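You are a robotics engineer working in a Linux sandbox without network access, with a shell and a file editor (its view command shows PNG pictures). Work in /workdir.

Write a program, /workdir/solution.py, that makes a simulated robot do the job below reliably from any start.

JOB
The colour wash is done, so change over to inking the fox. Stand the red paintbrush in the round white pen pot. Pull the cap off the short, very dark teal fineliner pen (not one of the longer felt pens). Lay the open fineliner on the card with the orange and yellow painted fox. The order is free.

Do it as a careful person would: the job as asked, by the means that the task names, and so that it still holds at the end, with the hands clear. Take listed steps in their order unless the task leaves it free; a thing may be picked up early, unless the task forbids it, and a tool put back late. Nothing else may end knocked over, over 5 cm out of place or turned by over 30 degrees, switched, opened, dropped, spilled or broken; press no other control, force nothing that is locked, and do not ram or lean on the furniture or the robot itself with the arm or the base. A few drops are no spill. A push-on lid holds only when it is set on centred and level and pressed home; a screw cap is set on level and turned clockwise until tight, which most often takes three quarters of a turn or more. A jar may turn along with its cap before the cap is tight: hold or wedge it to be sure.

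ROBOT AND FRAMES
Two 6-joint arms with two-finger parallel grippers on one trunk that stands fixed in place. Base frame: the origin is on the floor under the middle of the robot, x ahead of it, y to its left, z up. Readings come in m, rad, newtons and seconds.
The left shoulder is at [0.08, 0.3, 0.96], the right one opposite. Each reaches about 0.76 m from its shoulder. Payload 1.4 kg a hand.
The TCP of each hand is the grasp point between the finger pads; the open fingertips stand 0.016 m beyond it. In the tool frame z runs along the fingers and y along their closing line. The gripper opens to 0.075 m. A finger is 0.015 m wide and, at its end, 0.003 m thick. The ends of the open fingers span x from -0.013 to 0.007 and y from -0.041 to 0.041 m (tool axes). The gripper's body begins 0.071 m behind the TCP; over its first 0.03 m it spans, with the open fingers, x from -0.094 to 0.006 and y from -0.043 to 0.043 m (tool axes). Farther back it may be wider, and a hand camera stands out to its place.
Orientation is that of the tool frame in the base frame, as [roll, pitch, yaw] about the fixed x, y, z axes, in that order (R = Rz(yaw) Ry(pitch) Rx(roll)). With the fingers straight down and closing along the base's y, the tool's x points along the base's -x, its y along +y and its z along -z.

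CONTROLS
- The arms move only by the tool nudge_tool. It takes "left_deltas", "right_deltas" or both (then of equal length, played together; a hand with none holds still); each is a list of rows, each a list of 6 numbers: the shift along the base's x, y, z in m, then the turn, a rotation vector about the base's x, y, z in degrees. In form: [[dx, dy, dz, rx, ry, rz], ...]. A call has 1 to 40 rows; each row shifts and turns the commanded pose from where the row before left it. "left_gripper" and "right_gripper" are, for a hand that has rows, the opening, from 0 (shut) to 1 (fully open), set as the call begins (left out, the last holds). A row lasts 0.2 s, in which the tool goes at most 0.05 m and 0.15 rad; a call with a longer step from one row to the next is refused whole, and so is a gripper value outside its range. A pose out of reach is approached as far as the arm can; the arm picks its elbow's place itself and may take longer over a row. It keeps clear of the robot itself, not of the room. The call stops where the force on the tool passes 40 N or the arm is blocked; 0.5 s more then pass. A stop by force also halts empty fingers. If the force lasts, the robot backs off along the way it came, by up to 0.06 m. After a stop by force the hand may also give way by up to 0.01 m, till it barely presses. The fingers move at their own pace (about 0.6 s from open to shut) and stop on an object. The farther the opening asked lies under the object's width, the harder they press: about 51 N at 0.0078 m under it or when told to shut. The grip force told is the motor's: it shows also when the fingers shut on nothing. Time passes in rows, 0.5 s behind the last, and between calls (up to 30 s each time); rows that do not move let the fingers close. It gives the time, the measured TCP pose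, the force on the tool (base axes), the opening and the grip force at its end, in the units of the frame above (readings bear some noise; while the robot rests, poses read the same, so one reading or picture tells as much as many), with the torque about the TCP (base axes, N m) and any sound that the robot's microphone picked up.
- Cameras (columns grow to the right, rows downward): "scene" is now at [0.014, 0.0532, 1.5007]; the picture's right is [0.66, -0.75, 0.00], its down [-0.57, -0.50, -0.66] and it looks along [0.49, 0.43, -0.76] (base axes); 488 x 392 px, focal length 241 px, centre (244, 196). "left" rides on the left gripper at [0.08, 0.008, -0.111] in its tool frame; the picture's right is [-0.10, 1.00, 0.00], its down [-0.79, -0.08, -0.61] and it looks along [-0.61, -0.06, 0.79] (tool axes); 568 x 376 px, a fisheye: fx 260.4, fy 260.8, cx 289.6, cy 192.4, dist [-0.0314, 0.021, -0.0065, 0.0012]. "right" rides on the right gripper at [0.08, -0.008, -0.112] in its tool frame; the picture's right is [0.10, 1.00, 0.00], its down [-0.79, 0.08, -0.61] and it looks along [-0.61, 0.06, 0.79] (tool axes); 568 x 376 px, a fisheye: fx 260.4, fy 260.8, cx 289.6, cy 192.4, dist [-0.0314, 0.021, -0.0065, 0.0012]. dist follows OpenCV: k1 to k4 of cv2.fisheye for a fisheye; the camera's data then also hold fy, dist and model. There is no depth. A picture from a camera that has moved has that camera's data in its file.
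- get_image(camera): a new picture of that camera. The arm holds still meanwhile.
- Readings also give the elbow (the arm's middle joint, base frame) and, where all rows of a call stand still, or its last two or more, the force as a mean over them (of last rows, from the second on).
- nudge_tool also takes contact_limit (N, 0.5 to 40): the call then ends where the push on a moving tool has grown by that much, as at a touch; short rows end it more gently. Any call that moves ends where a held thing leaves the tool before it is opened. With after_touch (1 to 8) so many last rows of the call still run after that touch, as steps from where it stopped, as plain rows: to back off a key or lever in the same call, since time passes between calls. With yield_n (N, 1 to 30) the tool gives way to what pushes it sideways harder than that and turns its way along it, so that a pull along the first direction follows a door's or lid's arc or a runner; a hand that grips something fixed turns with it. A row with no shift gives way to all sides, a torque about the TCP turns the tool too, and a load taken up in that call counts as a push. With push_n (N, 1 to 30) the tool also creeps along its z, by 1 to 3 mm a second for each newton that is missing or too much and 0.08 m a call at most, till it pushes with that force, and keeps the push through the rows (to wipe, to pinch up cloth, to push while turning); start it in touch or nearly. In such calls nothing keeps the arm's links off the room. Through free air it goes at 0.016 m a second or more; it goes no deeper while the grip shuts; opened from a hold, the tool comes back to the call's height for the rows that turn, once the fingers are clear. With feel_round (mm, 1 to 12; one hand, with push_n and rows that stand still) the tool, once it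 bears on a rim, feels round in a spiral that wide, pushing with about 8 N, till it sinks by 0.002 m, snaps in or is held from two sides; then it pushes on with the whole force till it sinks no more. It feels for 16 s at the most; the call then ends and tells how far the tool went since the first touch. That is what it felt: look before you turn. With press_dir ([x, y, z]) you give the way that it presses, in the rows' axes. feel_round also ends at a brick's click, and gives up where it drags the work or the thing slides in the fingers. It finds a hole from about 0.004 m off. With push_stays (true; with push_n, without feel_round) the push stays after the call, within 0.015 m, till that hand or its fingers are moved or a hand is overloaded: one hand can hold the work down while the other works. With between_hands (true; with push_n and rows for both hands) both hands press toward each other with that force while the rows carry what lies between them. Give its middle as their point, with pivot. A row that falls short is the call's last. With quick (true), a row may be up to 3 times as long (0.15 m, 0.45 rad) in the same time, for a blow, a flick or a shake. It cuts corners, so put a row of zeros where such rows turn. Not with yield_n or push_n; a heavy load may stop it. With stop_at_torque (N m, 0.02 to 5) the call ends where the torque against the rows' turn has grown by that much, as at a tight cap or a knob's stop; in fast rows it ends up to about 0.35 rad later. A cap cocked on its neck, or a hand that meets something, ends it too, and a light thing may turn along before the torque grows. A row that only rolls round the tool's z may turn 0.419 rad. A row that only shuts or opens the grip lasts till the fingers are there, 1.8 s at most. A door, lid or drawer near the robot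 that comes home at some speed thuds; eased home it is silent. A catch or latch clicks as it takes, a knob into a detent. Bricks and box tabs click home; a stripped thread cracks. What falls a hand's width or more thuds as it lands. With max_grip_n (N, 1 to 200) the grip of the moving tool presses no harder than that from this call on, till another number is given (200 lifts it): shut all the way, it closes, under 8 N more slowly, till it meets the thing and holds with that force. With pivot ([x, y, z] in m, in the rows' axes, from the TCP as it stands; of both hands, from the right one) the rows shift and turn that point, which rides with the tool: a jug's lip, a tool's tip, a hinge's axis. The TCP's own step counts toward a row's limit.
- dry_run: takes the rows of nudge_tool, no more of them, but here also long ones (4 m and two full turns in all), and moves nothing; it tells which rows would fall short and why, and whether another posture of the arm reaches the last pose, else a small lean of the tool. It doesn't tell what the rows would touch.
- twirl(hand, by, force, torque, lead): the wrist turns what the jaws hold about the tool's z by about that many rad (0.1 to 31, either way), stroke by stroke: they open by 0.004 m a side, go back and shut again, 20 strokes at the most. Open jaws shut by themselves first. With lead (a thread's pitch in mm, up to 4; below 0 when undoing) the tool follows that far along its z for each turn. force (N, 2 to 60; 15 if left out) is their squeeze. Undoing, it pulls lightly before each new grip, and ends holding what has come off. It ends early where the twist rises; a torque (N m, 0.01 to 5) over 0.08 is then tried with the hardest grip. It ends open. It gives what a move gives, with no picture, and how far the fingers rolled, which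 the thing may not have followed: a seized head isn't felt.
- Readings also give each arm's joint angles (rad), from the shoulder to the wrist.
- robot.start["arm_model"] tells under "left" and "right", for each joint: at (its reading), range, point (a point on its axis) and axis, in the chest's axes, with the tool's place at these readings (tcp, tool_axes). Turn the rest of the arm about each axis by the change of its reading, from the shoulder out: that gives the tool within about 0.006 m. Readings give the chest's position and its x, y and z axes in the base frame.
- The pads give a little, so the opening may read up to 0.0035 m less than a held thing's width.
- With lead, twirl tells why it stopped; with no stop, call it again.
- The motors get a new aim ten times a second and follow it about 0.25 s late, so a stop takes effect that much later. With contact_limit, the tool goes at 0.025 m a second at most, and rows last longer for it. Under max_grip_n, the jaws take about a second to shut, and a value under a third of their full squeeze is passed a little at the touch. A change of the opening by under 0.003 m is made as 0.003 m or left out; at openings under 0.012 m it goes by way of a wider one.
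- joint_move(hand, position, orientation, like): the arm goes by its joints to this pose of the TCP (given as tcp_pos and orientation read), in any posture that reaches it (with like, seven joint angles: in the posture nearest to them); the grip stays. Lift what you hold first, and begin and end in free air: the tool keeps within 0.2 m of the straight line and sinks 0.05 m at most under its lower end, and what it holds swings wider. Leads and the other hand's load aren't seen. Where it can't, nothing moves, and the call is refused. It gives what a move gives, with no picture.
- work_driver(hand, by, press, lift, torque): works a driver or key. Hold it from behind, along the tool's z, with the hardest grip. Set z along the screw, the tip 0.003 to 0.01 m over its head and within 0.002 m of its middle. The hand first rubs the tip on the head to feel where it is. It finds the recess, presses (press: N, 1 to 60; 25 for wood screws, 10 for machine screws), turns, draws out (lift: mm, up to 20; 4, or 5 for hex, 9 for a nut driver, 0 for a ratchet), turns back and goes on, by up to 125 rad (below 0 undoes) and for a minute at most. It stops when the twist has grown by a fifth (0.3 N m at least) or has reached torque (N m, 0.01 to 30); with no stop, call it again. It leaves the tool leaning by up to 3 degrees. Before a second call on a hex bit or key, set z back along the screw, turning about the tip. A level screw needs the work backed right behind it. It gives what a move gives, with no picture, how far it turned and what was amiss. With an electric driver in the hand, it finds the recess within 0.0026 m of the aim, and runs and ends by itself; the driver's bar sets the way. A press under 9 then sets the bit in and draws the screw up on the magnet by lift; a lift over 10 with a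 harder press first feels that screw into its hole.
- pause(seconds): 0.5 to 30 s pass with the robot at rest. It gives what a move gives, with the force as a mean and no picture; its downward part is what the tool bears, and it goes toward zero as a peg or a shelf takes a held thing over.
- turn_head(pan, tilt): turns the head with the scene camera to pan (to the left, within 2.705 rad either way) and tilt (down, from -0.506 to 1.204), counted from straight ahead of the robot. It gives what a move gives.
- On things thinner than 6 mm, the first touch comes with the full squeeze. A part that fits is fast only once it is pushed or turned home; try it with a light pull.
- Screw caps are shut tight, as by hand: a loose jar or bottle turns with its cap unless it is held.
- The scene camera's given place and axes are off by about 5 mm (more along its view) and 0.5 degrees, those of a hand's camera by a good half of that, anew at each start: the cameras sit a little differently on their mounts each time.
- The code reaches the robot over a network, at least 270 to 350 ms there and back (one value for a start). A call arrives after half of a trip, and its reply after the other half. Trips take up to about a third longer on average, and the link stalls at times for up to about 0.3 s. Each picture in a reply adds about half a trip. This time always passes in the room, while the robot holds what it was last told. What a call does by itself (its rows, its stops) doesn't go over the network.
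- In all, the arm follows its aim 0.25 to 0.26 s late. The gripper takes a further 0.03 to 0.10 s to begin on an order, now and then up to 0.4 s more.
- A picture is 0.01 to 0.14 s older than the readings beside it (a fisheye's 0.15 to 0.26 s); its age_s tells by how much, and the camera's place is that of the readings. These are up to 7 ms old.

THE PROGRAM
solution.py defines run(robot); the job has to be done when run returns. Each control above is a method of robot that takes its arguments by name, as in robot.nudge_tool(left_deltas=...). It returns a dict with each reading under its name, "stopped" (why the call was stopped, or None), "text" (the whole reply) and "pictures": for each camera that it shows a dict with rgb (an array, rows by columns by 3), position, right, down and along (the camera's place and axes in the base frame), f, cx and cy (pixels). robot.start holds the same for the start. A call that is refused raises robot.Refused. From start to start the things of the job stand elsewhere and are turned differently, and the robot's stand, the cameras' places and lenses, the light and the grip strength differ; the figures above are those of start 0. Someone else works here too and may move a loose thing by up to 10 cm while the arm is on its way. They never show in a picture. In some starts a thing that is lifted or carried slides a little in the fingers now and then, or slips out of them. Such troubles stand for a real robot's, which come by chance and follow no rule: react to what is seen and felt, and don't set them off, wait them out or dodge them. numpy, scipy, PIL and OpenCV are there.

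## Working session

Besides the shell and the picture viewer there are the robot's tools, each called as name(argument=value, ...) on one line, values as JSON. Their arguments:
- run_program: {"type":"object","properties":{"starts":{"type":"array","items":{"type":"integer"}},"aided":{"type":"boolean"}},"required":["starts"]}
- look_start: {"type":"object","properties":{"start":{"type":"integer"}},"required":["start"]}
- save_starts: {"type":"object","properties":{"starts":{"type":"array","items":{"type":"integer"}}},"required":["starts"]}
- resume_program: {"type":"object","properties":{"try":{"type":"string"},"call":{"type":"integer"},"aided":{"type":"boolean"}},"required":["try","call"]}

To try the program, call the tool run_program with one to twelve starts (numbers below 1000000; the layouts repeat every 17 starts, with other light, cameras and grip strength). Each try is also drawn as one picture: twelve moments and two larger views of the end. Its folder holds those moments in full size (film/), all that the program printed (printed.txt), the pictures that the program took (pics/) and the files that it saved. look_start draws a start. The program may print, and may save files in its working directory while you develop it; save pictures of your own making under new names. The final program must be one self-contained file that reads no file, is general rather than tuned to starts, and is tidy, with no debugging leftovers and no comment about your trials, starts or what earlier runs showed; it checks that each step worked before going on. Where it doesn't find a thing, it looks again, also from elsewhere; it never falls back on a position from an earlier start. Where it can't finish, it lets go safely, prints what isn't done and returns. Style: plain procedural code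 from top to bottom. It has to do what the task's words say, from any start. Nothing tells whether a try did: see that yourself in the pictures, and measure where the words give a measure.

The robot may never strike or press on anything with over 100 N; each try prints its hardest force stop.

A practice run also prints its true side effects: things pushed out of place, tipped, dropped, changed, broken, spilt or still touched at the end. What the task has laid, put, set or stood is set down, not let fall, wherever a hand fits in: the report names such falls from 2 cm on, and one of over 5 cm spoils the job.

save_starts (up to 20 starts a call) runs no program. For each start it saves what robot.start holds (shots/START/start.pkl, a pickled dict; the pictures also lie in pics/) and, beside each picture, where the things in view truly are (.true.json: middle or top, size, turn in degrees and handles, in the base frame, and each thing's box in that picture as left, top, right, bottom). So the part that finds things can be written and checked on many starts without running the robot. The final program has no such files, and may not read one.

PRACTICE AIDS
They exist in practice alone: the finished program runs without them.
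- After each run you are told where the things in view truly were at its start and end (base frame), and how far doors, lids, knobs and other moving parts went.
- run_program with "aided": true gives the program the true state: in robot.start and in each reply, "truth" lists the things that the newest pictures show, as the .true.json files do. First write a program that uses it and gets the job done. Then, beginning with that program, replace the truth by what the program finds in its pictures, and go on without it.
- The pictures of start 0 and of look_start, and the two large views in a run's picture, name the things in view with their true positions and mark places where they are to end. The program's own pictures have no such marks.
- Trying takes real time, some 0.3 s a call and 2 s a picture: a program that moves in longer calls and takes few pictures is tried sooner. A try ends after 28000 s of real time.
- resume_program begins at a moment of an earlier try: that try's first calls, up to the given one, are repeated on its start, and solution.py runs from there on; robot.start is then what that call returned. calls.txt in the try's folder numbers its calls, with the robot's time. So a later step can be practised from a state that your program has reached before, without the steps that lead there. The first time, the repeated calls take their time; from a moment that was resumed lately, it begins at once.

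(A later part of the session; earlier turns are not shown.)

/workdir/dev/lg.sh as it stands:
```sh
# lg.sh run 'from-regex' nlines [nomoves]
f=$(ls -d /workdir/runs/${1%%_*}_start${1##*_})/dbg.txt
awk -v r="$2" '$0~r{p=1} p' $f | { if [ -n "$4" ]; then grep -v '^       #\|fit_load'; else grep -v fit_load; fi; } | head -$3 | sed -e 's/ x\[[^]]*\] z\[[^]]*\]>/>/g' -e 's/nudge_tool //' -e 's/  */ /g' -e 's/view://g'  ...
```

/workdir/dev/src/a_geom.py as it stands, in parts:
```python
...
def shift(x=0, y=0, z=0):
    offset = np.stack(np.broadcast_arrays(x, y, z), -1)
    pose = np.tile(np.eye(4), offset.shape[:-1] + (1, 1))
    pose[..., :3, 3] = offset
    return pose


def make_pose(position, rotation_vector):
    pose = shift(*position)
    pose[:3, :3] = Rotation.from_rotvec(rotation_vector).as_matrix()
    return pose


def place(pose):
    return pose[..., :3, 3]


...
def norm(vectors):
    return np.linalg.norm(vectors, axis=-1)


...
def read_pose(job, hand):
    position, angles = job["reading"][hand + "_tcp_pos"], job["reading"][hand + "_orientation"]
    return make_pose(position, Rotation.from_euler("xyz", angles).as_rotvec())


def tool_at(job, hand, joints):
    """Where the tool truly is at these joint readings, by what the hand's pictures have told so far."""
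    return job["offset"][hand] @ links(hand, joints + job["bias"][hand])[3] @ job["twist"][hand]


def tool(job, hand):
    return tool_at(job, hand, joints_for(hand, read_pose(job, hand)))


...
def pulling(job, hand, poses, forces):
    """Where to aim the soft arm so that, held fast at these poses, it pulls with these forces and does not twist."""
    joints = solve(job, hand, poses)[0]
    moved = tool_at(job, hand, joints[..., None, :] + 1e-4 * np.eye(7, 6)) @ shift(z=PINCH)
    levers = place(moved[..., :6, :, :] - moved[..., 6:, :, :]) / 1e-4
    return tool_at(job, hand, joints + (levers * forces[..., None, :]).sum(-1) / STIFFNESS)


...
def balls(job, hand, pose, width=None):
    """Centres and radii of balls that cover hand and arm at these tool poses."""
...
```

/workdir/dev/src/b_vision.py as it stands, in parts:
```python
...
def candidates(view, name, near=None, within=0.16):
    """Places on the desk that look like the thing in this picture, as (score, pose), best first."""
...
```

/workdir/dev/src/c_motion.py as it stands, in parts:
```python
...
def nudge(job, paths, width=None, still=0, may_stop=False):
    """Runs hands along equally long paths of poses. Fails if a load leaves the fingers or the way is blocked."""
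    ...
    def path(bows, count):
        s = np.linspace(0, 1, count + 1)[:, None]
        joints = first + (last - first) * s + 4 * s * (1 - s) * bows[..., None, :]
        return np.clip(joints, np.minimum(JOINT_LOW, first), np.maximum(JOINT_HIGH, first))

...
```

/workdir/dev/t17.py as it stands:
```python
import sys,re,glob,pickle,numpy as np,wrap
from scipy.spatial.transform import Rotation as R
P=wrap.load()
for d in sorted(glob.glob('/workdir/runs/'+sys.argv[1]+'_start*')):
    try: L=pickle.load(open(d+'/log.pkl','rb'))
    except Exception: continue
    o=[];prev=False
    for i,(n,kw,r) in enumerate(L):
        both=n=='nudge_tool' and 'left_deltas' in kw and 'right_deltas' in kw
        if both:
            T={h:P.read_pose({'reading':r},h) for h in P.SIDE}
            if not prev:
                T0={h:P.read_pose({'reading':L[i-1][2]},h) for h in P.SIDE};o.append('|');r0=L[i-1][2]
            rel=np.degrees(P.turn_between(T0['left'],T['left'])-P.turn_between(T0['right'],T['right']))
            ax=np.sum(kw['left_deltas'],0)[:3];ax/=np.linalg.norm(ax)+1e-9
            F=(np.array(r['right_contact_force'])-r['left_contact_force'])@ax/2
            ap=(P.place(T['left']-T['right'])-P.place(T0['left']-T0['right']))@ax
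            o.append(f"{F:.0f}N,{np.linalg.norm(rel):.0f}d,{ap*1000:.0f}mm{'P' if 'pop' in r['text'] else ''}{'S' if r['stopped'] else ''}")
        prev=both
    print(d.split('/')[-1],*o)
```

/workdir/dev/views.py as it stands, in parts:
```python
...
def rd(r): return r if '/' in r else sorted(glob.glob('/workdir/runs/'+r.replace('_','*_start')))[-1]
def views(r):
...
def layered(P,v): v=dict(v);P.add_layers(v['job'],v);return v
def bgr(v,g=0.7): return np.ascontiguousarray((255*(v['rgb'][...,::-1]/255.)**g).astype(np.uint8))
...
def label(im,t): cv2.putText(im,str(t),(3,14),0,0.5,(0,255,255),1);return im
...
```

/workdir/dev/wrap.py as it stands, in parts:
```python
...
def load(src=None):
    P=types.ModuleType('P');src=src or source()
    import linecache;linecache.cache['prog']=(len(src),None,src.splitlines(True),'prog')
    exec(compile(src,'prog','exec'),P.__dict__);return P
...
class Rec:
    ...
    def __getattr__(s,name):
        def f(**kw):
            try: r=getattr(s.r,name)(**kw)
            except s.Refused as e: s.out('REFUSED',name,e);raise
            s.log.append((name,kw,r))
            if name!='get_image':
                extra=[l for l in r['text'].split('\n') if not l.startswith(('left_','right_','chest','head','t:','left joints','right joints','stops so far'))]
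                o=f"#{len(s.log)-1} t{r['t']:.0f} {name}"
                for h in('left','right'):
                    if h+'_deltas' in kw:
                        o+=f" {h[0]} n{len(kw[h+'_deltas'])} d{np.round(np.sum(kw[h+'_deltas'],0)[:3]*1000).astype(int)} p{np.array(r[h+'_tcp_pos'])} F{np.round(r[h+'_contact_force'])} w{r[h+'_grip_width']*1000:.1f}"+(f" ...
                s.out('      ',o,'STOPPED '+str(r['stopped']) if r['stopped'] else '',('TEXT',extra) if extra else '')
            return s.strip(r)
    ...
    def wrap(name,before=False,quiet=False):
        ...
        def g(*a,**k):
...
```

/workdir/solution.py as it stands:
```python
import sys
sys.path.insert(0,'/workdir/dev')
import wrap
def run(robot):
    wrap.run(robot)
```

run_program(starts=[170,171,172,173,174,175,176,177,178,179,180,181])

```text
start 170: the program ran to its end; ended at 246 s after 118 calls; force stops 0; side effects: none; picture: runs/016_start170/film.png
truly, at the start (base frame, m): red paintbrush middle [0.479, 0.097, 0.764], turned -45.0 degrees; pen pot middle [0.425, 0.274, 0.809], turned -20.0 degrees; fineliner middle [0.342, 0.37, 0.765], turned -45.0 degrees; painted fox card middle [0.608, 0.495, 0.76], turned -47.0 degrees; fineliner cap middle [0.306, 0.336, 0.765], turned -45.0 degrees; clear ruler middle [0.429, 0.578, 0.761], turned -15.0 degrees; dark red pen cap middle [0.44, 0.599, 0.764], turned -101.0 degrees; dark red felt pen middle [0.509, 0.585, 0.764], turned -101.0 degrees; pencil middle [0.255, 0.58, 0.764], turned -42.0 degrees; scarlet felt pen middle [0.46, 0.634, 0.764], turned -112.0 degrees; orange felt pen middle [0.571, 0.605, 0.764], turned 73.0 degrees; salmon pen cap middle [0.448, 0.65, 0.764], turned -100.0 degrees;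 salmon felt pen middle [0.517, 0.637, 0.764], turned -100.0 degrees; scarlet pen cap middle [0.395, 0.66, 0.764], turned -112.0 degrees; orange pen cap middle [0.638, 0.585, 0.764], turned 73.0 degrees; blank card middle [0.767, 0.202, 0.76], turned -48.0 degrees
truly, at the end (base frame, m): red paintbrush middle [0.436, 0.258, 0.84], turned -38.0 degrees; pen pot middle [0.425, 0.274, 0.809], turned -20.0 degrees; fineliner middle [0.604, 0.49, 0.765], turned -39.0 degrees; painted fox card middle [0.606, 0.496, 0.76], turned -47.0 degrees; pencil middle [0.255, 0.58, 0.764], turned -42.0 degrees; pencil sketch card middle [0.291, 0.684, 0.76], turned -41.0 degrees; clear ruler middle [0.429, 0.578, 0.761], turned -15.0 degrees; scarlet pen cap middle [0.395, 0.66, 0.764], turned -112.0 degrees; dark red pen cap middle [0.44, 0.599, 0.764], turned -101.0 degrees; salmon pen cap middle [0.448, 0.65, 0.764], turned -100.0 degrees; scarlet felt pen middle [0.46, 0.634, 0.764], turned -112.0 degrees; dark red felt pen middle [0.509, 0.585, 0.764], turned -101.0 degrees
truly, parts that move: spray button slides from 0 (shut) to 5 (open) mm: -0 at the start, -0 to -0 on the way, -0 at the end
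Done: pulling the cap off the fineliner.
Done: laying the open fineliner on the fox card.
Done: standing the paintbrush in the pen pot.

start 171: the program ran to its end; ended at 260 s after 127 calls; force stops 0; side effects: none; picture: runs/016_start171/film.png
truly, at the start (base frame, m): red paintbrush middle [0.55, -0.185, 0.764], turned -45.0 degrees; pen pot middle [0.486, -0.103, 0.809], turned 130.0 degrees; fineliner middle [0.413, 0.088, 0.765], turned -45.0 degrees; painted fox card middle [0.679, 0.212, 0.76], turned -47.0 degrees; pencil middle [0.325, 0.297, 0.764], turned -42.0 degrees; scarlet pen cap middle [0.466, 0.377, 0.764], turned -112.0 degrees; clear ruler middle [0.5, 0.295, 0.761], turned -15.0 degrees; dark red pen cap middle [0.511, 0.316, 0.764], turned -101.0 degrees; pencil sketch card middle [0.362, 0.402, 0.76], turned -41.0 degrees; salmon pen cap middle [0.519, 0.367, 0.764], turned -100.0 degrees; scarlet felt pen middle [0.531, 0.351, 0.764], turned -112.0 degrees; dark red felt pen middle [0.579, 0.302, 0.764], turned -101.0 degrees; salmon felt pen middle [0.588, 0.355, 0.764], turned -100.0 degrees; orange felt pen middle [0.642, 0.323, 0.764], turned 73.0 degrees; fineliner cap middle [0.377, 0.054, 0.765], turned -45.0 degrees; plum felt pen middle [0.617, 0.452, 0.766], turned 173.0 degrees
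truly, at the end (base frame, m): red paintbrush middle [0.493, -0.085, 0.84], turned -42.0 degrees; pen pot middle [0.487, -0.103, 0.809], turned 130.0 degrees; fineliner middle [0.683, 0.215, 0.766], turned -86.0 degrees; painted fox card middle [0.678, 0.212, 0.76], turned -47.0 degrees; fan rotor middle [0.384, 0.603, 0.875], turned to 0.0 degrees (shut 0.0, open 360.0); pencil sketch card middle [0.362, 0.402, 0.76], turned -41.0 degrees; pencil middle [0.325, 0.297, 0.764], turned -42.0 degrees; card drying fan middle [0.399, 0.618, 0.846], turned -45.0 degrees; clear ruler middle [0.5, 0.295, 0.761], turned -15.0 degrees
truly, parts that move: fan rotor turns from 0 (shut) to 360 (open) degrees: 0 at the start, 0 to 0 on the way, 0 at the end; fan switch slides from 0 (shut) to 12 (open) mm: 0 at the start, 0 to 0 on the way, 0 at the end; spray button slides from 0 (shut) to 5 (open) mm: -0 at the start, -0 to -0 on the way, -0 at the end
Done: pulling the cap off the fineliner.
Done: laying the open fineliner on the fox card.
Done: standing the paintbrush in the pen pot.

start 172: the program ran to its end; ended at 254 s after 116 calls; force stops 0; side effects: none; picture: runs/016_start172/film.png
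truly, at the start (base frame, m): red paintbrush middle [0.308, -0.17, 0.764], turned -90.0 degrees; pen pot middle [0.473, -0.134, 0.809], turned 105.0 degrees; fineliner middle [0.404, 0.12, 0.765], turned -90.0 degrees; painted fox card middle [0.68, 0.02, 0.76], turned -92.0 degrees; pencil middle [0.49, 0.33, 0.764], turned -87.0 degrees; fineliner cap middle [0.355, 0.121, 0.765], turned -90.0 degrees; blank card middle [0.585, -0.3, 0.76], turned -93.0 degrees; pencil sketch card middle [0.59, 0.378, 0.76], turned -86.0 degrees; clear ruler middle [0.612, 0.205, 0.761], turned -60.0 degrees; scarlet pen cap middle [0.646, 0.287, 0.764], turned -157.0 degrees; dark red pen cap middle [0.635, 0.212, 0.764], turned -146.0 degrees; salmon pen cap middle [0.677, 0.243, 0.764], turned -145.0 degrees; scarlet felt pen middle [0.673, 0.223, 0.764], turned -157.0 degrees; orange paint pan middle [0.715, -0.292, 0.766], turned -90.0 degrees; yellow paint pan middle [0.715, -0.33, 0.766], turned -50.0 degrees; dark red felt pen middle [0.673, 0.154, 0.764], turned -146.0 degrees
truly, at the end (base frame, m): red paintbrush middle [0.492, -0.133, 0.841], turned -10.0 degrees; pen pot middle [0.473, -0.134, 0.809], turned 105.0 degrees; fineliner middle [0.665, 0.009, 0.765], turned -63.0 degrees; painted fox card middle [0.68, 0.021, 0.76], turned -92.0 degrees; pencil middle [0.49, 0.33, 0.764], turned -87.0 degrees
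truly, parts that move: spray button slides from 0 (shut) to 5 (open) mm: -0 at the start, -0 to -0 on the way, -0 at the end
Done: pulling the cap off the fineliner.
Done: laying the open fineliner on the fox card.
Done: standing the paintbrush in the pen pot.

start 173: the program ran to its end; ended at 263 s after 124 calls; force stops 0; side effects: none; picture: runs/016_start173/film.png
truly, at the start (base frame, m): red paintbrush middle [0.258, -0.22, 0.764], turned -90.0 degrees; pen pot middle [0.333, -0.066, 0.809], turned -160.0 degrees; fineliner middle [0.354, 0.07, 0.765], turned -90.0 degrees; painted fox card middle [0.63, -0.03, 0.76], turned -92.0 degrees; pencil middle [0.44, 0.28, 0.764], turned -87.0 degrees; blank card middle [0.535, -0.35, 0.76], turned -93.0 degrees; pencil sketch card middle [0.54, 0.328, 0.76], turned -86.0 degrees; scarlet pen cap middle [0.596, 0.237, 0.764], turned -157.0 degrees; clear ruler middle [0.562, 0.155, 0.761], turned -60.0 degrees; dark red pen cap middle [0.585, 0.162, 0.764], turned -146.0 degrees; fineliner cap middle [0.305, 0.071, 0.765], turned -90.0 degrees; salmon pen cap middle [0.627, 0.193, 0.764], turned -145.0 degrees; scarlet felt pen middle [0.623, 0.173, 0.764], turned -157.0 degrees; orange paint pan middle [0.665, -0.342, 0.766], turned -90.0 degrees; yellow paint pan middle [0.665, -0.38, 0.766], turned -50.0 degrees; red paint pan middle [0.665, -0.418, 0.766], turned -10.0 degrees
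truly, at the end (base frame, m): red paintbrush middle [0.351, -0.06, 0.84], turned -15.0 degrees; pen pot middle [0.333, -0.066, 0.809], turned -160.0 degrees; fineliner middle [0.633, -0.032, 0.765], turned -52.0 degrees; painted fox card middle [0.631, -0.029, 0.76], turned -92.0 degrees; pencil middle [0.44, 0.28, 0.764], turned -87.0 degrees; paper ball middle [0.48, -0.68, 0.775], turned -70.0 degrees
truly, parts that move: spray button slides from 0 (shut) to 5 (open) mm: -0 at the start, -0 to -0 on the way, -0 at the end
Done: pulling the cap off the fineliner.
Done: laying the open fineliner on the fox card.
Done: standing the paintbrush in the pen pot.

start 174: the program ran to its end; ended at 270 s after 125 calls; force stops 0; side effects: none; picture: runs/016_start174/film.png
truly, at the start (base frame, m): red paintbrush middle [0.258, -0.07, 0.764], turned -90.0 degrees; pen pot middle [0.324, 0.149, 0.809], turned 158.0 degrees; fineliner middle [0.354, 0.22, 0.765], turned -90.0 degrees; painted fox card middle [0.63, 0.12, 0.76], turned -92.0 degrees; fineliner cap middle [0.305, 0.221, 0.765], turned -90.0 degrees; pencil middle [0.44, 0.43, 0.764], turned -87.0 degrees; clear ruler middle [0.562, 0.305, 0.761], turned -60.0 degrees; blank card middle [0.535, -0.2, 0.76], turned -93.0 degrees; dark red pen cap middle [0.585, 0.312, 0.764], turned -146.0 degrees; scarlet pen cap middle [0.596, 0.387, 0.764], turned -157.0 degrees; scarlet felt pen middle [0.623, 0.323, 0.764], turned -157.0 degrees; pencil sketch card middle [0.54, 0.478, 0.76], turned -86.0 degrees; salmon pen cap middle [0.627, 0.343, 0.764], turned -145.0 degrees; dark red felt pen middle [0.623, 0.254, 0.764], turned -146.0 degrees; paper ball middle [0.48, -0.53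, 0.775], turned -70.0 degrees; red paint pan middle [0.665, -0.268, 0.766], turned -10.0 degrees
truly, at the end (base frame, m): red paintbrush middle [0.269, 0.117, 0.841], turned -136.0 degrees; pen pot middle [0.27, 0.098, 0.809], turned 158.0 degrees; fineliner middle [0.619, 0.127, 0.765], turned 143.0 degrees; painted fox card middle [0.626, 0.123, 0.76], turned -92.0 degrees; pencil middle [0.44, 0.43, 0.764], turned -87.0 degrees; paper ball middle [0.48, -0.53, 0.775], turned -70.0 degrees; pencil sketch card middle [0.54, 0.478, 0.76], turned -86.0 degrees
truly, parts that move: spray button slides from 0 (shut) to 5 (open) mm: -0 at the start, -0 to -0 on the way, -0 at the end
Done: pulling the cap off the fineliner.
Done: laying the open fineliner on the fox card.
Done: standing the paintbrush in the pen pot.

start 175: the program ran to its end; ended at 253 s after 126 calls; force stops 0; side effects: none; picture: runs/016_start175/film.png
truly, at the start (base frame, m): red paintbrush middle [0.308, -0.27, 0.764], turned -90.0 degrees; pen pot middle [0.338, -0.185, 0.809], turned 29.0 degrees; fineliner middle [0.404, 0.02, 0.765], turned -90.0 degrees; painted fox card middle [0.68, -0.08, 0.76], turned -92.0 degrees; pencil middle [0.49, 0.23, 0.764], turned -87.0 degrees; pencil sketch card middle [0.59, 0.278, 0.76], turned -86.0 degrees; blank card middle [0.585, -0.4, 0.76], turned -93.0 degrees; scarlet pen cap middle [0.646, 0.187, 0.764], turned -157.0 degrees; fineliner cap middle [0.355, 0.021, 0.765], turned -90.0 degrees; clear ruler middle [0.612, 0.105, 0.761], turned -60.0 degrees; dark red pen cap middle [0.635, 0.112, 0.764], turned -146.0 degrees; salmon pen cap middle [0.677, 0.143, 0.764], turned -145.0 degrees; orange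 paint pan middle [0.715, -0.392, 0.766], turned -90.0 degrees; scarlet felt pen middle [0.673, 0.123, 0.764], turned -157.0 degrees; fan switch middle [0.734, 0.387, 0.788], slid to 0.0 (shut 0.0, open 0.012); yellow paint pan middle [0.715, -0.43, 0.766], turned -50.0 degrees
truly, at the end (base frame, m): red paintbrush middle [0.356, -0.19, 0.84], turned -101.0 degrees; pen pot middle [0.338, -0.185, 0.809], turned 29.0 degrees; fineliner middle [0.672, -0.083, 0.765], turned -122.0 degrees; painted fox card middle [0.68, -0.08, 0.76], turned -92.0 degrees
truly, parts that move: fan switch slides from 0 (shut) to 12 (open) mm: 0 at the start, 0 to 0 on the way, 0 at the end; fan rotor turns from 0 (shut) to 360 (open) degrees: 0 at the start, 0 to 0 on the way, 0 at the end; spray button slides from 0 (shut) to 5 (open) mm: -0 at the start, -0 to -0 on the way, -0 at the end
Done: pulling the cap off the fineliner.
Done: laying the open fineliner on the fox card.
Done: standing the paintbrush in the pen pot.

start 176: the program ran to its end; ended at 253 s after 121 calls; force stops 0; side effects: none; picture: runs/016_start176/film.png
truly, at the start (base frame, m): red paintbrush middle [0.308, -0.27, 0.764], turned -90.0 degrees; pen pot middle [0.342, -0.118, 0.809], turned -5.0 degrees; fineliner middle [0.404, 0.02, 0.765], turned -90.0 degrees; painted fox card middle [0.68, -0.08, 0.76], turned -92.0 degrees; pencil middle [0.49, 0.23, 0.764], turned -87.0 degrees; pencil sketch card middle [0.59, 0.278, 0.76], turned -86.0 degrees; blank card middle [0.585, -0.4, 0.76], turned -93.0 degrees; scarlet pen cap middle [0.646, 0.187, 0.764], turned -157.0 degrees; fineliner cap middle [0.355, 0.021, 0.765], turned -90.0 degrees; clear ruler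 middle [0.612, 0.105, 0.761], turned -60.0 degrees; dark red pen cap middle [0.635, 0.112, 0.764], turned -146.0 degrees; salmon pen cap middle [0.677, 0.143, 0.764], turned -145.0 degrees; orange paint pan middle [0.715, -0.392, 0.766], turned -90.0 degrees; scarlet felt pen middle [0.673, 0.123, 0.764], turned -157.0 degrees; fan switch middle [0.734, 0.387, 0.788], slid to 0.0 (shut 0.0, open 0.012); yellow paint pan middle [0.715, -0.43, 0.766], turned -50.0 degrees
truly, at the end (base frame, m): red paintbrush middle [0.361, -0.12, 0.84], turned -5.0 degrees; pen pot middle [0.342, -0.118, 0.809], turned -5.0 degrees; fineliner middle [0.683, -0.07, 0.766], turned -101.0 degrees; painted fox card middle [0.68, -0.08, 0.76], turned -92.0 degrees
truly, parts that move: fan switch slides from 0 (shut) to 12 (open) mm: 0 at the start, 0 to 0 on the way, 0 at the end; fan rotor turns from 0 (shut) to 360 (open) degrees: 0 at the start, 0 to 0 on the way, 0 at the end; spray button slides from 0 (shut) to 5 (open) mm: -0 at the start, -0 to -0 on the way, -0 at the end
Done: pulling the cap off the fineliner.
Done: laying the open fineliner on the fox card.
Done: standing the paintbrush in the pen pot.

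start 177: the program ran to its end; ended at 260 s after 124 calls; force stops 0; side effects: none; picture: runs/016_start177/film.png
truly, at the start (base frame, m): red paintbrush middle [0.308, -0.17, 0.764], turned -90.0 degrees; pen pot middle [0.355, 0.045, 0.809], turned 100.0 degrees; fineliner middle [0.404, 0.12, 0.765], turned -90.0 degrees; painted fox card middle [0.68, 0.02, 0.76], turned -92.0 degrees; pencil middle [0.49, 0.33, 0.764], turned -87.0 degrees; fineliner cap middle [0.355, 0.121, 0.765], turned -90.0 degrees; blank card middle [0.585, -0.3, 0.76], turned -93.0 degrees; pencil sketch card middle [0.59, 0.378, 0.76], turned -86.0 degrees; clear ruler middle [0.612, 0.205, 0.761], turned -60.0 degrees; scarlet pen cap middle [0.646, 0.287, 0.764], turned -157.0 degrees; dark red pen cap middle [0.635, 0.212, 0.764], turned -146.0 degrees; salmon pen cap middle [0.677, 0.243, 0.764], turned -145.0 degrees; scarlet felt pen middle [0.673, 0.223, 0.764], turned -157.0 degrees; orange paint pan middle [0.715, -0.292, 0.766], turned -90.0 degrees; yellow paint pan middle [0.715, -0.33, 0.766], turned -50.0 degrees; dark red felt pen middle [0.673, 0.154, 0.764], turned -146.0 degrees
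truly, at the end (base frame, m): red paintbrush middle [0.371, 0.057, 0.84], turned -4.0 degrees; pen pot middle [0.355, 0.045, 0.809], turned 100.0 degrees; fineliner middle [0.687, 0.009, 0.766], turned 134.0 degrees; painted fox card middle [0.679, 0.021, 0.76], turned -92.0 degrees; pencil middle [0.49, 0.33, 0.764], turned -87.0 degrees
truly, parts that move: spray button slides from 0 (shut) to 5 (open) mm: -0 at the start, -0 to -0 on the way, -0 at the end
Done: pulling the cap off the fineliner.
Done: laying the open fineliner on the fox card.
Done: standing the paintbrush in the pen pot.

start 178: the program ran to its end; ended at 273 s after 127 calls; force stops 0; side effects: none; picture: runs/016_start178/film.png
truly, at the start (base frame, m): red paintbrush middle [0.308, -0.17, 0.764], turned -90.0 degrees; pen pot middle [0.41, -0.022, 0.809], turned 8.0 degrees; fineliner middle [0.404, 0.12, 0.765], turned -90.0 degrees; painted fox card middle [0.68, 0.02, 0.76], turned -92.0 degrees; pencil middle [0.49, 0.33, 0.764], turned -87.0 degrees; fineliner cap middle [0.355, 0.121, 0.765], turned -90.0 degrees; blank card middle [0.585, -0.3, 0.76], turned -93.0 degrees; pencil sketch card middle [0.59, 0.378, 0.76], turned -86.0 degrees; clear ruler middle [0.612, 0.205, 0.761], turned -60.0 degrees; scarlet pen cap middle [0.646, 0.287, 0.764], turned -157.0 degrees; dark red pen cap middle [0.635, 0.212, 0.764], turned -146.0 degrees; salmon pen cap middle [0.677, 0.243, 0.764], turned -145.0 degrees; scarlet felt pen middle [0.673, 0.223, 0.764], turned -157.0 degrees; orange paint pan middle [0.715, -0.292, 0.766], turned -90.0 degrees; yellow paint pan middle [0.715, -0.33, 0.766], turned -50.0 degrees; dark red felt pen middle [0.673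, 0.154, 0.764], turned -146.0 degrees
truly, at the end (base frame, m): red paintbrush middle [0.426, -0.011, 0.84], turned -41.0 degrees; pen pot middle [0.41, -0.022, 0.809], turned 8.0 degrees; fineliner middle [0.674, 0.005, 0.766], turned -66.0 degrees; painted fox card middle [0.68, 0.021, 0.76], turned -92.0 degrees; pencil middle [0.49, 0.33, 0.764], turned -87.0 degrees
truly, parts that move: spray button slides from 0 (shut) to 5 (open) mm: -0 at the start, -0 to -0 on the way, -0 at the end
Done: pulling the cap off the fineliner.
Done: laying the open fineliner on the fox card.
Done: standing the paintbrush in the pen pot.

start 179: the program ran to its end; ended at 277 s after 130 calls; force stops 0; side effects: none; picture: runs/016_start179/film.png
truly, at the start (base frame, m): red paintbrush middle [0.479, -0.185, 0.764], turned -45.0 degrees; pen pot middle [0.424, -0.049, 0.809], turned 17.0 degrees; fineliner middle [0.342, 0.088, 0.765], turned -45.0 degrees; painted fox card middle [0.608, 0.212, 0.76], turned -47.0 degrees; clear ruler middle [0.429, 0.295, 0.761], turned -15.0 degrees; dark red pen cap middle [0.44, 0.316, 0.764], turned -101.0 degrees; scarlet pen cap middle [0.395, 0.377, 0.764], turned -112.0 degrees; salmon pen cap middle [0.448, 0.367, 0.764], turned -100.0 degrees; scarlet felt pen middle [0.46, 0.351, 0.764], turned -112.0 degrees; dark red felt pen middle [0.509, 0.302, 0.764], turned -101.0 degrees; salmon felt pen middle [0.517, 0.355, 0.764], turned -100.0 degrees; pencil middle [0.255, 0.297, 0.764], turned -42.0 degrees; pencil sketch card middle [0.291, 0.402, 0.76], turned -41.0 degrees; orange felt pen middle [0.571, 0.323, 0.764], turned 73.0 degrees; plum felt pen middle [0.547, 0.452, 0.766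], turned 173.0 degrees; violet felt pen middle [0.557, 0.451, 0.766], turned 173.0 degrees
truly, at the end (base frame, m): red paintbrush middle [0.441, -0.041, 0.84], turned -92.0 degrees; pen pot middle [0.424, -0.049, 0.809], turned 17.0 degrees; fineliner middle [0.608, 0.217, 0.765], turned 172.0 degrees; painted fox card middle [0.606, 0.213, 0.76], turned -47.0 degrees; fan rotor middle [0.313, 0.603, 0.875], turned to 0.0 degrees (shut 0.0, open 360.0); pencil sketch card middle [0.291, 0.402, 0.76], turned -41.0 degrees; card drying fan middle [0.329, 0.618, 0.846], turned -45.0 degrees; pencil middle [0.255, 0.297, 0.764], turned -42.0 degrees; clear ruler middle [0.429, 0.295, 0.761], turned -15.0 degrees; scarlet felt pen middle [0.46, 0.351, 0.764], turned -112.0 degrees; desk lamp middle [0.364, 0.789, 0.988], turned -33.0 degrees
truly, parts that move: fan switch slides from 0 (shut) to 12 (open) mm: 0 at the start, 0 to 0 on the way, 0 at the end; fan rotor turns from 0 (shut) to 360 (open) degrees: 0 at the start, 0 to 0 on the way, 0 at the end; spray button slides from 0 (shut) to 5 (open) mm: -0 at the start, -0 to -0 on the way, -0 at the end
Done: pulling the cap off the fineliner.
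Done: laying the open fineliner on the fox card.
Done: standing the paintbrush in the pen pot.

start 180: the program ran to its end; ended at 258 s after 120 calls; force stops 0; side effects: none; picture: runs/016_start180/film.png
truly, at the start (base frame, m): red paintbrush middle [0.308, -0.17, 0.764], turned -90.0 degrees; pen pot middle [0.41, -0.039, 0.809], turned -16.0 degrees; fineliner middle [0.404, 0.12, 0.765], turned -90.0 degrees; painted fox card middle [0.68, 0.02, 0.76], turned -92.0 degrees; pencil middle [0.49, 0.33, 0.764], turned -87.0 degrees; fineliner cap middle [0.355, 0.121, 0.765], turned -90.0 degrees; blank card middle [0.585, -0.3, 0.76], turned -93.0 degrees; pencil sketch card middle [0.59, 0.378, 0.76], turned -86.0 degrees; clear ruler middle [0.612, 0.205, 0.761], turned -60.0 degrees; scarlet pen cap middle [0.646, 0.287, 0.764], turned -157.0 degrees; dark red pen cap middle [0.635, 0.212, 0.764], turned -146.0 degrees; salmon pen cap middle [0.677, 0.243, 0.764], turned -145.0 degrees; scarlet felt pen middle [0.673, 0.223, 0.764], turned -157.0 degrees; orange paint pan middle [0.715, -0.292, 0.766], turned -90.0 degrees; yellow paint pan middle [0.715, -0.33, 0.766], turned -50.0 degrees; dark red felt pen middle [0.673, 0.154, 0.764], turned -146.0 degrees
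truly, at the end (base frame, m): red paintbrush middle [0.421, -0.024, 0.84], turned -129.0 degrees; pen pot middle [0.41, -0.039, 0.809], turned -16.0 degrees; fineliner middle [0.662, 0.021, 0.765], turned -63.0 degrees; painted fox card middle [0.679, 0.022, 0.76], turned -92.0 degrees; pencil middle [0.49, 0.33, 0.764], turned -87.0 degrees
truly, parts that move: spray button slides from 0 (shut) to 5 (open) mm: -0 at the start, -0 to -0 on the way, -0 at the end
Done: pulling the cap off the fineliner.
Done: laying the open fineliner on the fox card.
Done: standing the paintbrush in the pen pot.

start 181: the program ran to its end; ended at 254 s after 120 calls; force stops 0; side effects: none; picture: runs/016_start181/film.png
truly, at the start (base frame, m): red paintbrush middle [0.258, -0.27, 0.764], turned -90.0 degrees; pen pot middle [0.336, -0.108, 0.809], turned -128.0 degrees; fineliner middle [0.354, 0.02, 0.765], turned -90.0 degrees; painted fox card middle [0.63, -0.08, 0.76], turned -92.0 degrees; pencil middle [0.44, 0.23, 0.764], turned -87.0 degrees; pencil sketch card middle [0.54, 0.278, 0.76], turned -86.0 degrees; blank card middle [0.535, -0.4, 0.76], turned -93.0 degrees; scarlet pen cap middle [0.596, 0.187, 0.764], turned -157.0 degrees; clear ruler middle [0.562, 0.105, 0.761], turned -60.0 degrees; dark red pen cap middle [0.585, 0.112, 0.764], turned -146.0 degrees; salmon pen cap middle [0.627, 0.143, 0.764], turned -145.0 degrees; orange paint pan middle [0.665, -0.392, 0.766], turned -90.0 degrees; fan switch middle [0.684, 0.387, 0.788], slid to 0.0 (shut 0.0, open 0.012); fan rotor middle [0.698, 0.405, 0.875], turned to 0.0 degrees (shut 0.0, open 360.0); scarlet felt pen middle [0.623, 0.123, 0.764], turned -157.0 degrees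; yellow paint pan middle [0.665, -0.43, 0.766], turned -50.0 degrees
truly, at the end (base frame, m): red paintbrush middle [0.354, -0.1, 0.84], turned -120.0 degrees; pen pot middle [0.336, -0.108, 0.809], turned -128.0 degrees; fineliner middle [0.634, -0.078, 0.766], turned -75.0 degrees; painted fox card middle [0.629, -0.08, 0.76], turned -92.0 degrees; pencil middle [0.44, 0.23, 0.764], turned -87.0 degrees
truly, parts that move: fan switch slides from 0 (shut) to 12 (open) mm: 0 at the start, 0 to 0 on the way, 0 at the end; fan rotor turns from 0 (shut) to 360 (open) degrees: 0 at the start, 0 to 0 on the way, 0 at the end; spray button slides from 0 (shut) to 5 (open) mm: -0 at the start, -0 to -0 on the way, -0 at the end
Done: pulling the cap off the fineliner.
Done: laying the open fineliner on the fox card.
Done: standing the paintbrush in the pen pot.
```

```bash
cd /workdir/dev; grep -n "pot" ../runs/016_start174/dbg.txt | sed 's/  */ /g' | cut -c1-150 | head -12; sh lg.sh 016_174 'FIND +pen' 24; cat t13.py; python3 t17.py 016
```

```text
13: spot (view:scene) card [0.6251 0.1234 0.76 ] -> True [0.6251 0.1234] h-1 scores [0.98] 
18: spot (view:left) pen [0.3435 0.2206 0.7647] -> True [0.344 0.2201] h-180 scores [1.13] 
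27: spot (view:left, view:scene) pot -> True [0.2656 0.0972] h0 scores [1.26, 1.03] 
30: spot (view:left) pen -> True [0.3445 0.22 ] h-179 scores [1.17] 
33: spot (view:left) pen -> True [0.3445 0.2202] h180 scores [1.13] 
76: spot (view:right, view:scene) pot -> True [0.2643 0.1005] h0 scores [1.05, 0.84] 
90: spot (view:scene) card -> True [0.6245 0.1226] h-2 scores [0.96] 
95: spot (view:left, view:scene) pot -> True [0.2615 0.094 ] h0 scores [1.31, 0.73] 
98: spot (view:left) card -> True [0.6259 0.1226] h-0 scores [1.1] 
115: spot (view:scene) card [0.6214 0.1239 0.76 ] -> True [0.6214 0.1239] h-2 scores [0.96] 
118: spot (view:left) card -> True [0.6232 0.1239] h-1 scores [1.02] 
119: spot (view:left) open pen -> True [0.6151 0.1252] h56 scores [0.86] 
 FIND pen
 look scene -> #10 
 #11 t20 l n15 d[ 178 -254 -107] p[0.3467 0.2179 0.9159] F[-5. 2. -0.] w36.0 g36 
 look left -> #12 sure off[-2.8 1.2 1.4] at <[0.3391 0.2213 0.9178]> 
 spot (left) pen [0.3435 0.2206 0.7647] -> True [0.344 0.2201] h-180 scores [1.13] 
 end_thickness left -> 0.012 
 end_thickness left -> 0.009 
 PICK_UP pen plan_on_card
 #13 t26 l n15 d[-177 253 99] p[0.1759 0.4727 1.0144] F[2. 2. 1.] w36.0 
 plan_pick pen plan_on_card -> (left, <[-0.0723 0.0008 -0.0107]>) 
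 #14 t31 l n16 d[ 189 -255 -113] p[0.3607 0.2169 0.9039] F[-4. 1. -0.] w36.0 g36 
 look left -> #15 sure off[-1.4 0.6 0.8] at <[0.3551 0.2196 0.906 ]> 
 look scene -> #16 
 spot (left, scene) pot -> True [0.2656 0.0972] h0 scores [1.26, 1.03] 
 #17 t35 l n6 d[ 3 1 -91] p[0.3672 0.2177 0.8149] F[ 0. -1. 2.] w36.0 
 look left -> #18 sure off[-1.3 -0.9 -0.3] at <[0.3619 0.2189 0.8169]> 
 spot (left) pen -> True [0.3445 0.22 ] h-179 scores [1.17] 
 #19 t38 l n6 d[ -3 2 -29] p[0.365 0.2185 0.7856] F[-1. 0. 1.] w36.0 
 look left -> #20 sure off[-1.6 -1.1 -0.9] at <[0.3597 0.2196 0.7876]> 
 spot (left) pen -> True [0.3445 0.2202] h180 scores [1.13] 
 #21 t40 l n2 d[ -1 1 -10] p[0.3639 0.2198 0.7774] F[-2. -0. 4.] w36.0 
 #22 t42 l n4 d[0 0 0] p[0.3635 0.2213 0.7767] F[-3. -0. 3.] w17.8 g18 
 #23 t43 l n3 d[ 0 -1 -5] p[0.3645 0.2212 0.7759] F[1. 0. 6.] w17.8 
 #24 t44 l n3 d[ 0 0 -5] p[0.3646 0.2209 0.7755] F[0. 1. 8.] w17.8 
from views import *
P=wrap.load()
def potgap(j,h):
    c,r=P.body(j,h,P.tool(j,h));a=P.norm(c[:,:2]-P.place(j['things']['pot'])[:2])-0.04;g=np.hypot(np.maximum(a,0),np.maximum(c[:,2]-0.858,0))-r;return g.min()*1000,g.argmin()-len(g)
for d in sorted(sum([glob.glob(f'/workdir/runs/{a}*') for a in sys.argv[1:]],[])):
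    V=views(d);L=pickle.load(open(d+'/log.pkl','rb'));j=None;o=[]
    for n,(name,kw,x) in enumerate(L):
        if n in V: j=V[n]['job']
        if j and name=='nudge_tool' and 'pot' in j['things']:
            j['reading']=x
            for h in P.SIDE:
                if h+'_deltas' in kw and potgap(j,h)[0]<15: o.append('#%d%s %.0f(%d)'%(n,h[0],*potgap(j,h)))
    print(d[14:],*o[:12])
016_start170 | 6N,0d,3mm 5N,17d,77mmP
016_start171 | 2N,1d,3mm 6N,1d,5mm 1N,24d,126mmP
016_start172 | 1N,1d,3mm -1N,13d,74mmP
016_start173 | 3N,1d,3mm 6N,1d,6mm 1N,20d,116mmP
016_start174 | 3N,1d,3mm 9N,1d,7mm 12N,2d,9mm 15N,3d,11mmP 1N,47d,210mm
016_start175 | 1N,1d,3mm 7N,1d,6mm 0N,22d,125mmP
016_start176 | 3N,0d,4mm 7N,1d,6mm -1N,22d,128mmP
016_start177 | 5N,0d,5mm 9N,1d,7mm 13N,2d,11mm 12N,2d,13mmP -3N,49d,224mm
016_start178 | 5N,0d,4mm 6N,1d,5mm 9N,1d,7mm 9N,1d,9mm 9N,2d,11mmP 11N,2d,11mm 12N,3d,13mm -0N,69d,319mm
016_start179 | 5N,1d,3mm 12N,1d,7mm 1N,28d,132mmP
016_start180 | 4N,0d,3mm 4N,1d,5mm 1N,24d,136mmP
016_start181 | 2N,1d,3mm 3N,14d,78mmP
```

```bash
cd /workdir/dev; cat > t24.py <<'EOF'
from views import *
P=wrap.load();V=views('016_174')
for n in (10,12,15):
    v=layered(P,V[n]);print(n,[(round(float(s),2),P.place(p)[:2]) for s,p in P.candidates(v,'pot')[:1]])
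L=pickle.load(open(rd('016_174')+'/log.pkl','rb'));j=V[12]['job']
for n,prev in((11,6),(13,11),(14,13)):
    T=P.read_pose({'reading':L[prev][2]},'left');g=[]
    for r in L[n][1]['left_deltas']:
        T=P.make_pose(P.place(T)+r[:3],np.radians(r[3:]))@P.shift(*-P.place(T))@T
        c,rad=P.balls(j,'left',T,0.036);a=P.norm(c[:,:2]-[0.321,0.149])-0.04;g.append((np.hypot(np.maximum(a,0),np.maximum(c[:,2]-0.858,0))-rad).min())
    print(n,round(min(g)*1000))
V=views('016_178');print([ (n,v['camera']) for n,v in V.items()][8:20])
EOF
python3 t24.py; sh lg.sh 016_178 'PULL_CAP' 36 | cut -c1-170
```

```text
10 [(1.28, array([0.3176, 0.1491]))]
12 [(1.3, array([0.2653, 0.0951]))]
15 [(1.26, array([0.2647, 0.0966]))]
11 43
13 66
14 38
[(27, 'left'), (29, 'left'), (31, 'left'), (32, 'right'), (35, 'left'), (36, 'right'), (39, 'left'), (40, 'right'), (52, 'left'), (55, 'right'), (56, 'scene'), (58, 'right')]
 PULL_CAP left
 look left -> #27 sure off[ 8.7 5. -1.6] at <[0.4172 0.1299 0.9101]> 
 measure_load left (left) -> <[0.353 0.1303 0.8991]> mid [0.4113 0.1302 0.898 ] 
 end_thickness left -> 0.011 
 plan_pull left -> (2.461, <[0.4 0.08 0.923]>, <[-0.0043 -0.0035 -0. ]>) 
 #28 t56 l n9 d[ 46 -41 22] p[0.4545 0.0788 0.9425] F[1. 0. 3.] w8.8 
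 look left -> #29 sure off[ 9.6 3.5 -1.2] at <[0.4664 0.0836 0.9434]> 
 measure_load left (left) -> <[0.404 0.0734 0.933 ]> mid [0.4622 0.0747 0.9347] 
 #30 t64 r n29 d[184 493 -46] p[0.3555 0.019 0.9782] F[ 1. -2. 0.] w36.0 g36 
 look left -> #31 sure off[ 9.9 3.9 -1. ] at <[0.4666 0.0844 0.9428]> 
 look right -> #32 sure off[ 8.9 -0.8 -3.2] at <[0.3631 0.0189 0.9788]> 
 measure_load left (left, right) -> <[0.4026 0.077 0.9323]> mid [0.4608 0.0784 0.9338] 
 #33 t68 r n8 d[ 28 39 -28] p[0.3815 0.0576 0.9453] F[-3. -2. -0.] w36.0 
 #34 t69 r n2 d[1 1 5] p[0.3849 0.0606 0.9512] F[-3. -4. -2.] w36.0 
 look left -> #35 sure off[10. 4.1 -0.7] at <[0.4665 0.0845 0.9424]> 
 look right -> #36 sure off[ 9.5 0.2 -3.1] at <[0.394 0.0604 0.9515]> 
 measure_load left (left, right) -> <[0.404 0.0751 0.932 ]> mid [0.4622 0.0766 0.9337] 
 #37 t72 r n5 d[ 14 12 -17] p[0.3968 0.0722 0.933 ] F[-2. -2. 0.] w36.0 
 #38 t74 r n2 d[2 1 1] p[0.3983 0.0727 0.9339] F[-3. -3. 0.] w36.0 
 look left -> #39 sure off[10.5 4.1 -0.8] at <[0.4666 0.0845 0.9421]> 
 look right -> #40 sure off[ 8.9 0.7 -2.8] at <[0.4068 0.0731 0.9341]> 
 measure_load left (left, right) -> <[0.4053 0.0754 0.9317]> mid [0.4634 0.0786 0.9349] 
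 #41 t76 r n2 d[3 0 0] p[0.4028 0.0777 0.9409] F[-1. -2. 2.] w36.0 
 #42 t78 r n3 d[-2 -5 -7] p[0.402 0.0736 0.9347] F[0. 2. 2.] w36.0 
 #43 t80 r n4 d[0 0 0] p[0.4023 0.073 0.9338] F[-2. -0. 2.] w9.1 g0 
 #44 t82 l n5 d[20 7 15] p[0.4564 0.0805 0.9409] F[-6. -0. -0.] w8.8 r n5 d[-23 3 -14] p[0.399 0.0749 0.933 ] F[4. 2. 1.] w9.1 
 #45 t84 l n5 d[19 8 17] p[0.4572 0.0813 0.9411] F[-8. -1. -0.] w8.8 r n5 d[-24 1 -12] p[0.398 0.0752 0.9327] F[6. 1. 2.] w9.1 
 #46 t86 l n5 d[17 9 18] p[0.4582 0.082 0.9415] F[-12. -2. -2.] w8.8 r n5 d[-24 0 -11] p[0.3964 0.0761 0.9322] F[9. 1. 2.] w9.1 
 #47 t87 l n5 d[16 10 20] p[0.4591 0.0823 0.942 ] F[-13. -2. -1.] w8.8 r n5 d[-24 -1 -9] p[0.3946 0.0761 0.9311] F[13. 1. 2.] w9.1 
 #48 t89 l n5 d[14 11 21] p[0.4602 0.0833 0.9422] F[-15. -1. -1.] w8.8 r n5 d[-24 -3 -8] p[0.3932 0.0767 0.9304] F[15. -0. 2.] w8.8 ('TEXT', ['heard: pop'])
 #49 t91 l n5 d[12 12 22] p[0.4609 0.0838 0.9429] F[-19. -2. -2.] w8.8 r n5 d[-24 -4 -6] p[0.3919 0.0774 0.9304] F[22. 2. 2.] w8.8 
 #50 t93 l n5 d[10 12 22] p[0.4622 0.0852 0.943 ] F[-22. -3. -2.] w8.8 r n5 d[-24 -5 -4] p[0.3889 0.078 0.9289] F[23. 1. 4.] w8.8 
 #51 t95 l n5 d[ 8 13 23] p[0.5708 0.1594 1.089 ] F[-0. -0. -1.] w8.4 r n5 d[-23 -6 -3] p[0.2118 0.0575 0.8611] F[-3. -2. 0.] w8.8 
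 look left -> #52 UNSURE off[10.5 4.1 -0.8] at <[0.5815 0.1649 1.0913]> 
 measure_load left (left) -> <[0.5601 0.1355 1.0604]> mid [0.5989 0.164 1.0931] 
 end_thickness left -> 0.005 
```

```bash
cd /workdir/dev; cat > pulltest.py <<'EOF'
import sys,re;sys.path.insert(0,'/workdir/dev')
from views import *
def run(robot,TRY,N,holder,grip=None,after=None,wiggle=0,watch=False,step=4):
    P=wrap.load();job=views(TRY)[N]['job'];job.update(robot=robot,reading=robot.start);puller=P.OTHER[holder]
    axis=(P.tool(job,holder)@job['held'][holder][1])[:3,0];job['held'][holder]=None
    def squeeze(n): job['reading']=robot.nudge_tool(**{puller+'_deltas':[[0]*6]*3,puller+'_gripper':0},max_grip_n=n)
    if grip: squeeze(grip)
    start={h:P.tool(job,h) for h in P.SIDE};ims=[]
    for level in range(step,37,step):
        f=np.outer(np.linspace(level-step,level,5),axis)
        paths={holder:P.pulling(job,holder,start[holder],-f),puller:P.pulling(job,puller,start[puller],f)}
        P.nudge(job,paths,still=1,may_stop=True);r=job['reading']
        def rep(t):
            r=job['reading'];apart=P.place(P.tool(job,puller)-start[puller]-P.tool(job,holder)+start[holder])@axis
            print(t,level,f"{apart*1000:.0f}mm",'pop' in r['text'],*[f"{h[0]} w{r[h+'_grip_width']*1000:.1f} g{r[h+'_finger_force']:.0f} M{np.round(r[h+'_torque'],2)}" for h in(holder,puller)]);return apart
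        apart=rep('')
        if watch: ims.append(label(cv2.resize(bgr(robot.get_image(camera=holder)['pictures'][holder],0.5)[20:160,220:360],None,fx=3,fy=3,interpolation=cv2.INTER_CUBIC),level))
        if after and 'pop' in r['text'] and apart<0.045: squeeze(after);apart=rep('sq')
        if apart>0.045: break
    if ims: cv2.imwrite('watch.png',np.vstack([np.hstack((ims+[0*ims[0]]*4)[i:i+4]) for i in range(0,len(ims),4)]))
EOF
cat > pt.sh <<'EOF'
printf "import sys\nsys.path.insert(0,'/workdir/dev')\nimport pulltest\ndef run(robot):\n    pulltest.run(robot,$1)\n" > /workdir/solution.py
EOF
sh pt.sh "'016_178',40,'left',watch=True"; sed -n 42,45p ../runs/016_start178/calls.txt
```

```text
42 77.9 s nudge_tool
43 79.9 s nudge_tool
44 81.8 s nudge_tool
45 83.6 s nudge_tool
```

resume_program(try="016_start178", call=43)

```text
start 178: the program ran to its end; ended at 99 s after 16 calls; force stops 0; side effects: fineliner is still touched; fineliner/cap is still touched; picture: runs/017_start178/film.png
truly, at the start (base frame, m): red paintbrush middle [0.308, -0.17, 0.764], turned -90.0 degrees; pen pot middle [0.41, -0.022, 0.809], turned 8.0 degrees; fineliner middle [0.404, 0.12, 0.765], turned -90.0 degrees; painted fox card middle [0.68, 0.02, 0.76], turned -92.0 degrees; pencil middle [0.49, 0.33, 0.764], turned -87.0 degrees; fineliner cap middle [0.355, 0.121, 0.765], turned -90.0 degrees; blank card middle [0.585, -0.3, 0.76], turned -93.0 degrees; pencil sketch card middle [0.59, 0.378, 0.76], turned -86.0 degrees; clear ruler middle [0.612, 0.205, 0.761], turned -60.0 degrees; scarlet pen cap middle [0.646, 0.287, 0.764], turned -157.0 degrees; dark red pen cap middle [0.635, 0.212, 0.764], turned -146.0 degrees; salmon pen cap middle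 [0.677, 0.243, 0.764], turned -145.0 degrees; scarlet felt pen middle [0.673, 0.223, 0.764], turned -157.0 degrees; orange paint pan middle [0.715, -0.292, 0.766], turned -90.0 degrees; yellow paint pan middle [0.715, -0.33, 0.766], turned -50.0 degrees; dark red felt pen middle [0.673, 0.154, 0.764], turned -146.0 degrees
truly, at the end (base frame, m): red paintbrush middle [0.308, -0.17, 0.764], turned -90.0 degrees; pen pot middle [0.41, -0.022, 0.809], turned 8.0 degrees; fineliner middle [0.571, 0.144, 1.071], turned -100.0 degrees; painted fox card middle [0.68, 0.02, 0.76], turned -92.0 degrees; fineliner cap middle [0.212, 0.062, 0.868], turned -38.0 degrees; dark red felt pen middle [0.673, 0.154, 0.764], turned -146.0 degrees; scarlet felt pen middle [0.673, 0.223, 0.764], turned -157.0 degrees; salmon felt pen middle [0.716, 0.185, 0.764], turned -145.0 degrees; orange felt pen middle [0.732, 0.124, 0.764], turned 28.0 degrees; pencil middle [0.49, 0.33, 0.764], turned -87.0 degrees; pencil sketch card middle [0.59, 0.378, 0.76], turned -86.0 degrees; plum felt pen middle [0.806, 0.233, 0.766], turned 128.0 degrees; violet felt pen middle [0.813, 0.225, 0.766], turned 128.0 degrees; navy felt pen middle [0.82, 0.216, 0.766], turned 128.0 degrees; royal blue felt pen middle [0.826, 0.207, 0.766], turned 128.0 degrees; slate felt pen middle [0.833, 0.199, 0.766], turned 128.0 degrees
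truly, parts that move: spray button slides from 0 (shut) to 5 (open) mm: -0 at the start, -0 to -0 on the way, -0 at the end
 4 5mm False l w8.8 g50 M[ 0.   -0.12  0.12] r w9.1 g50 M[-0.04  0.11 -0.09]
 8 7mm False l w8.8 g50 M[-0.04 -0.02  0.01] r w9.1 g50 M[-0.03  0.05 -0.19]
 12 9mm False l w8.8 g50 M[ 0.06 -0.03  0.02] r w9.1 g50 M[-0.03 -0.02 -0.19]
 16 12mm False l w8.8 g51 M[ 0.    0.02 -0.02] r w9.1 g50 M[-0.05  0.01 -0.23]
 20 14mm False l w8.8 g50 M[ 0.04  0.03 -0.02] r w9.1 g50 M[-0.06  0.04 -0.18]
 24 17mm True l w8.8 g50 M[-0.01  0.08 -0.12] r w8.8 g50 M[-0.05 -0.05 -0.25]
 28 20mm False l w8.8 g50 M[ 0.    0.19 -0.23] r w9.1 g50 M[ 0.   -0.23 -0.39]
 32 310mm False l w8.4 g50 M[ 0.06  0.03 -0.07] r w8.8 g51 M[ 0.01 -0.07 -0.08]
```

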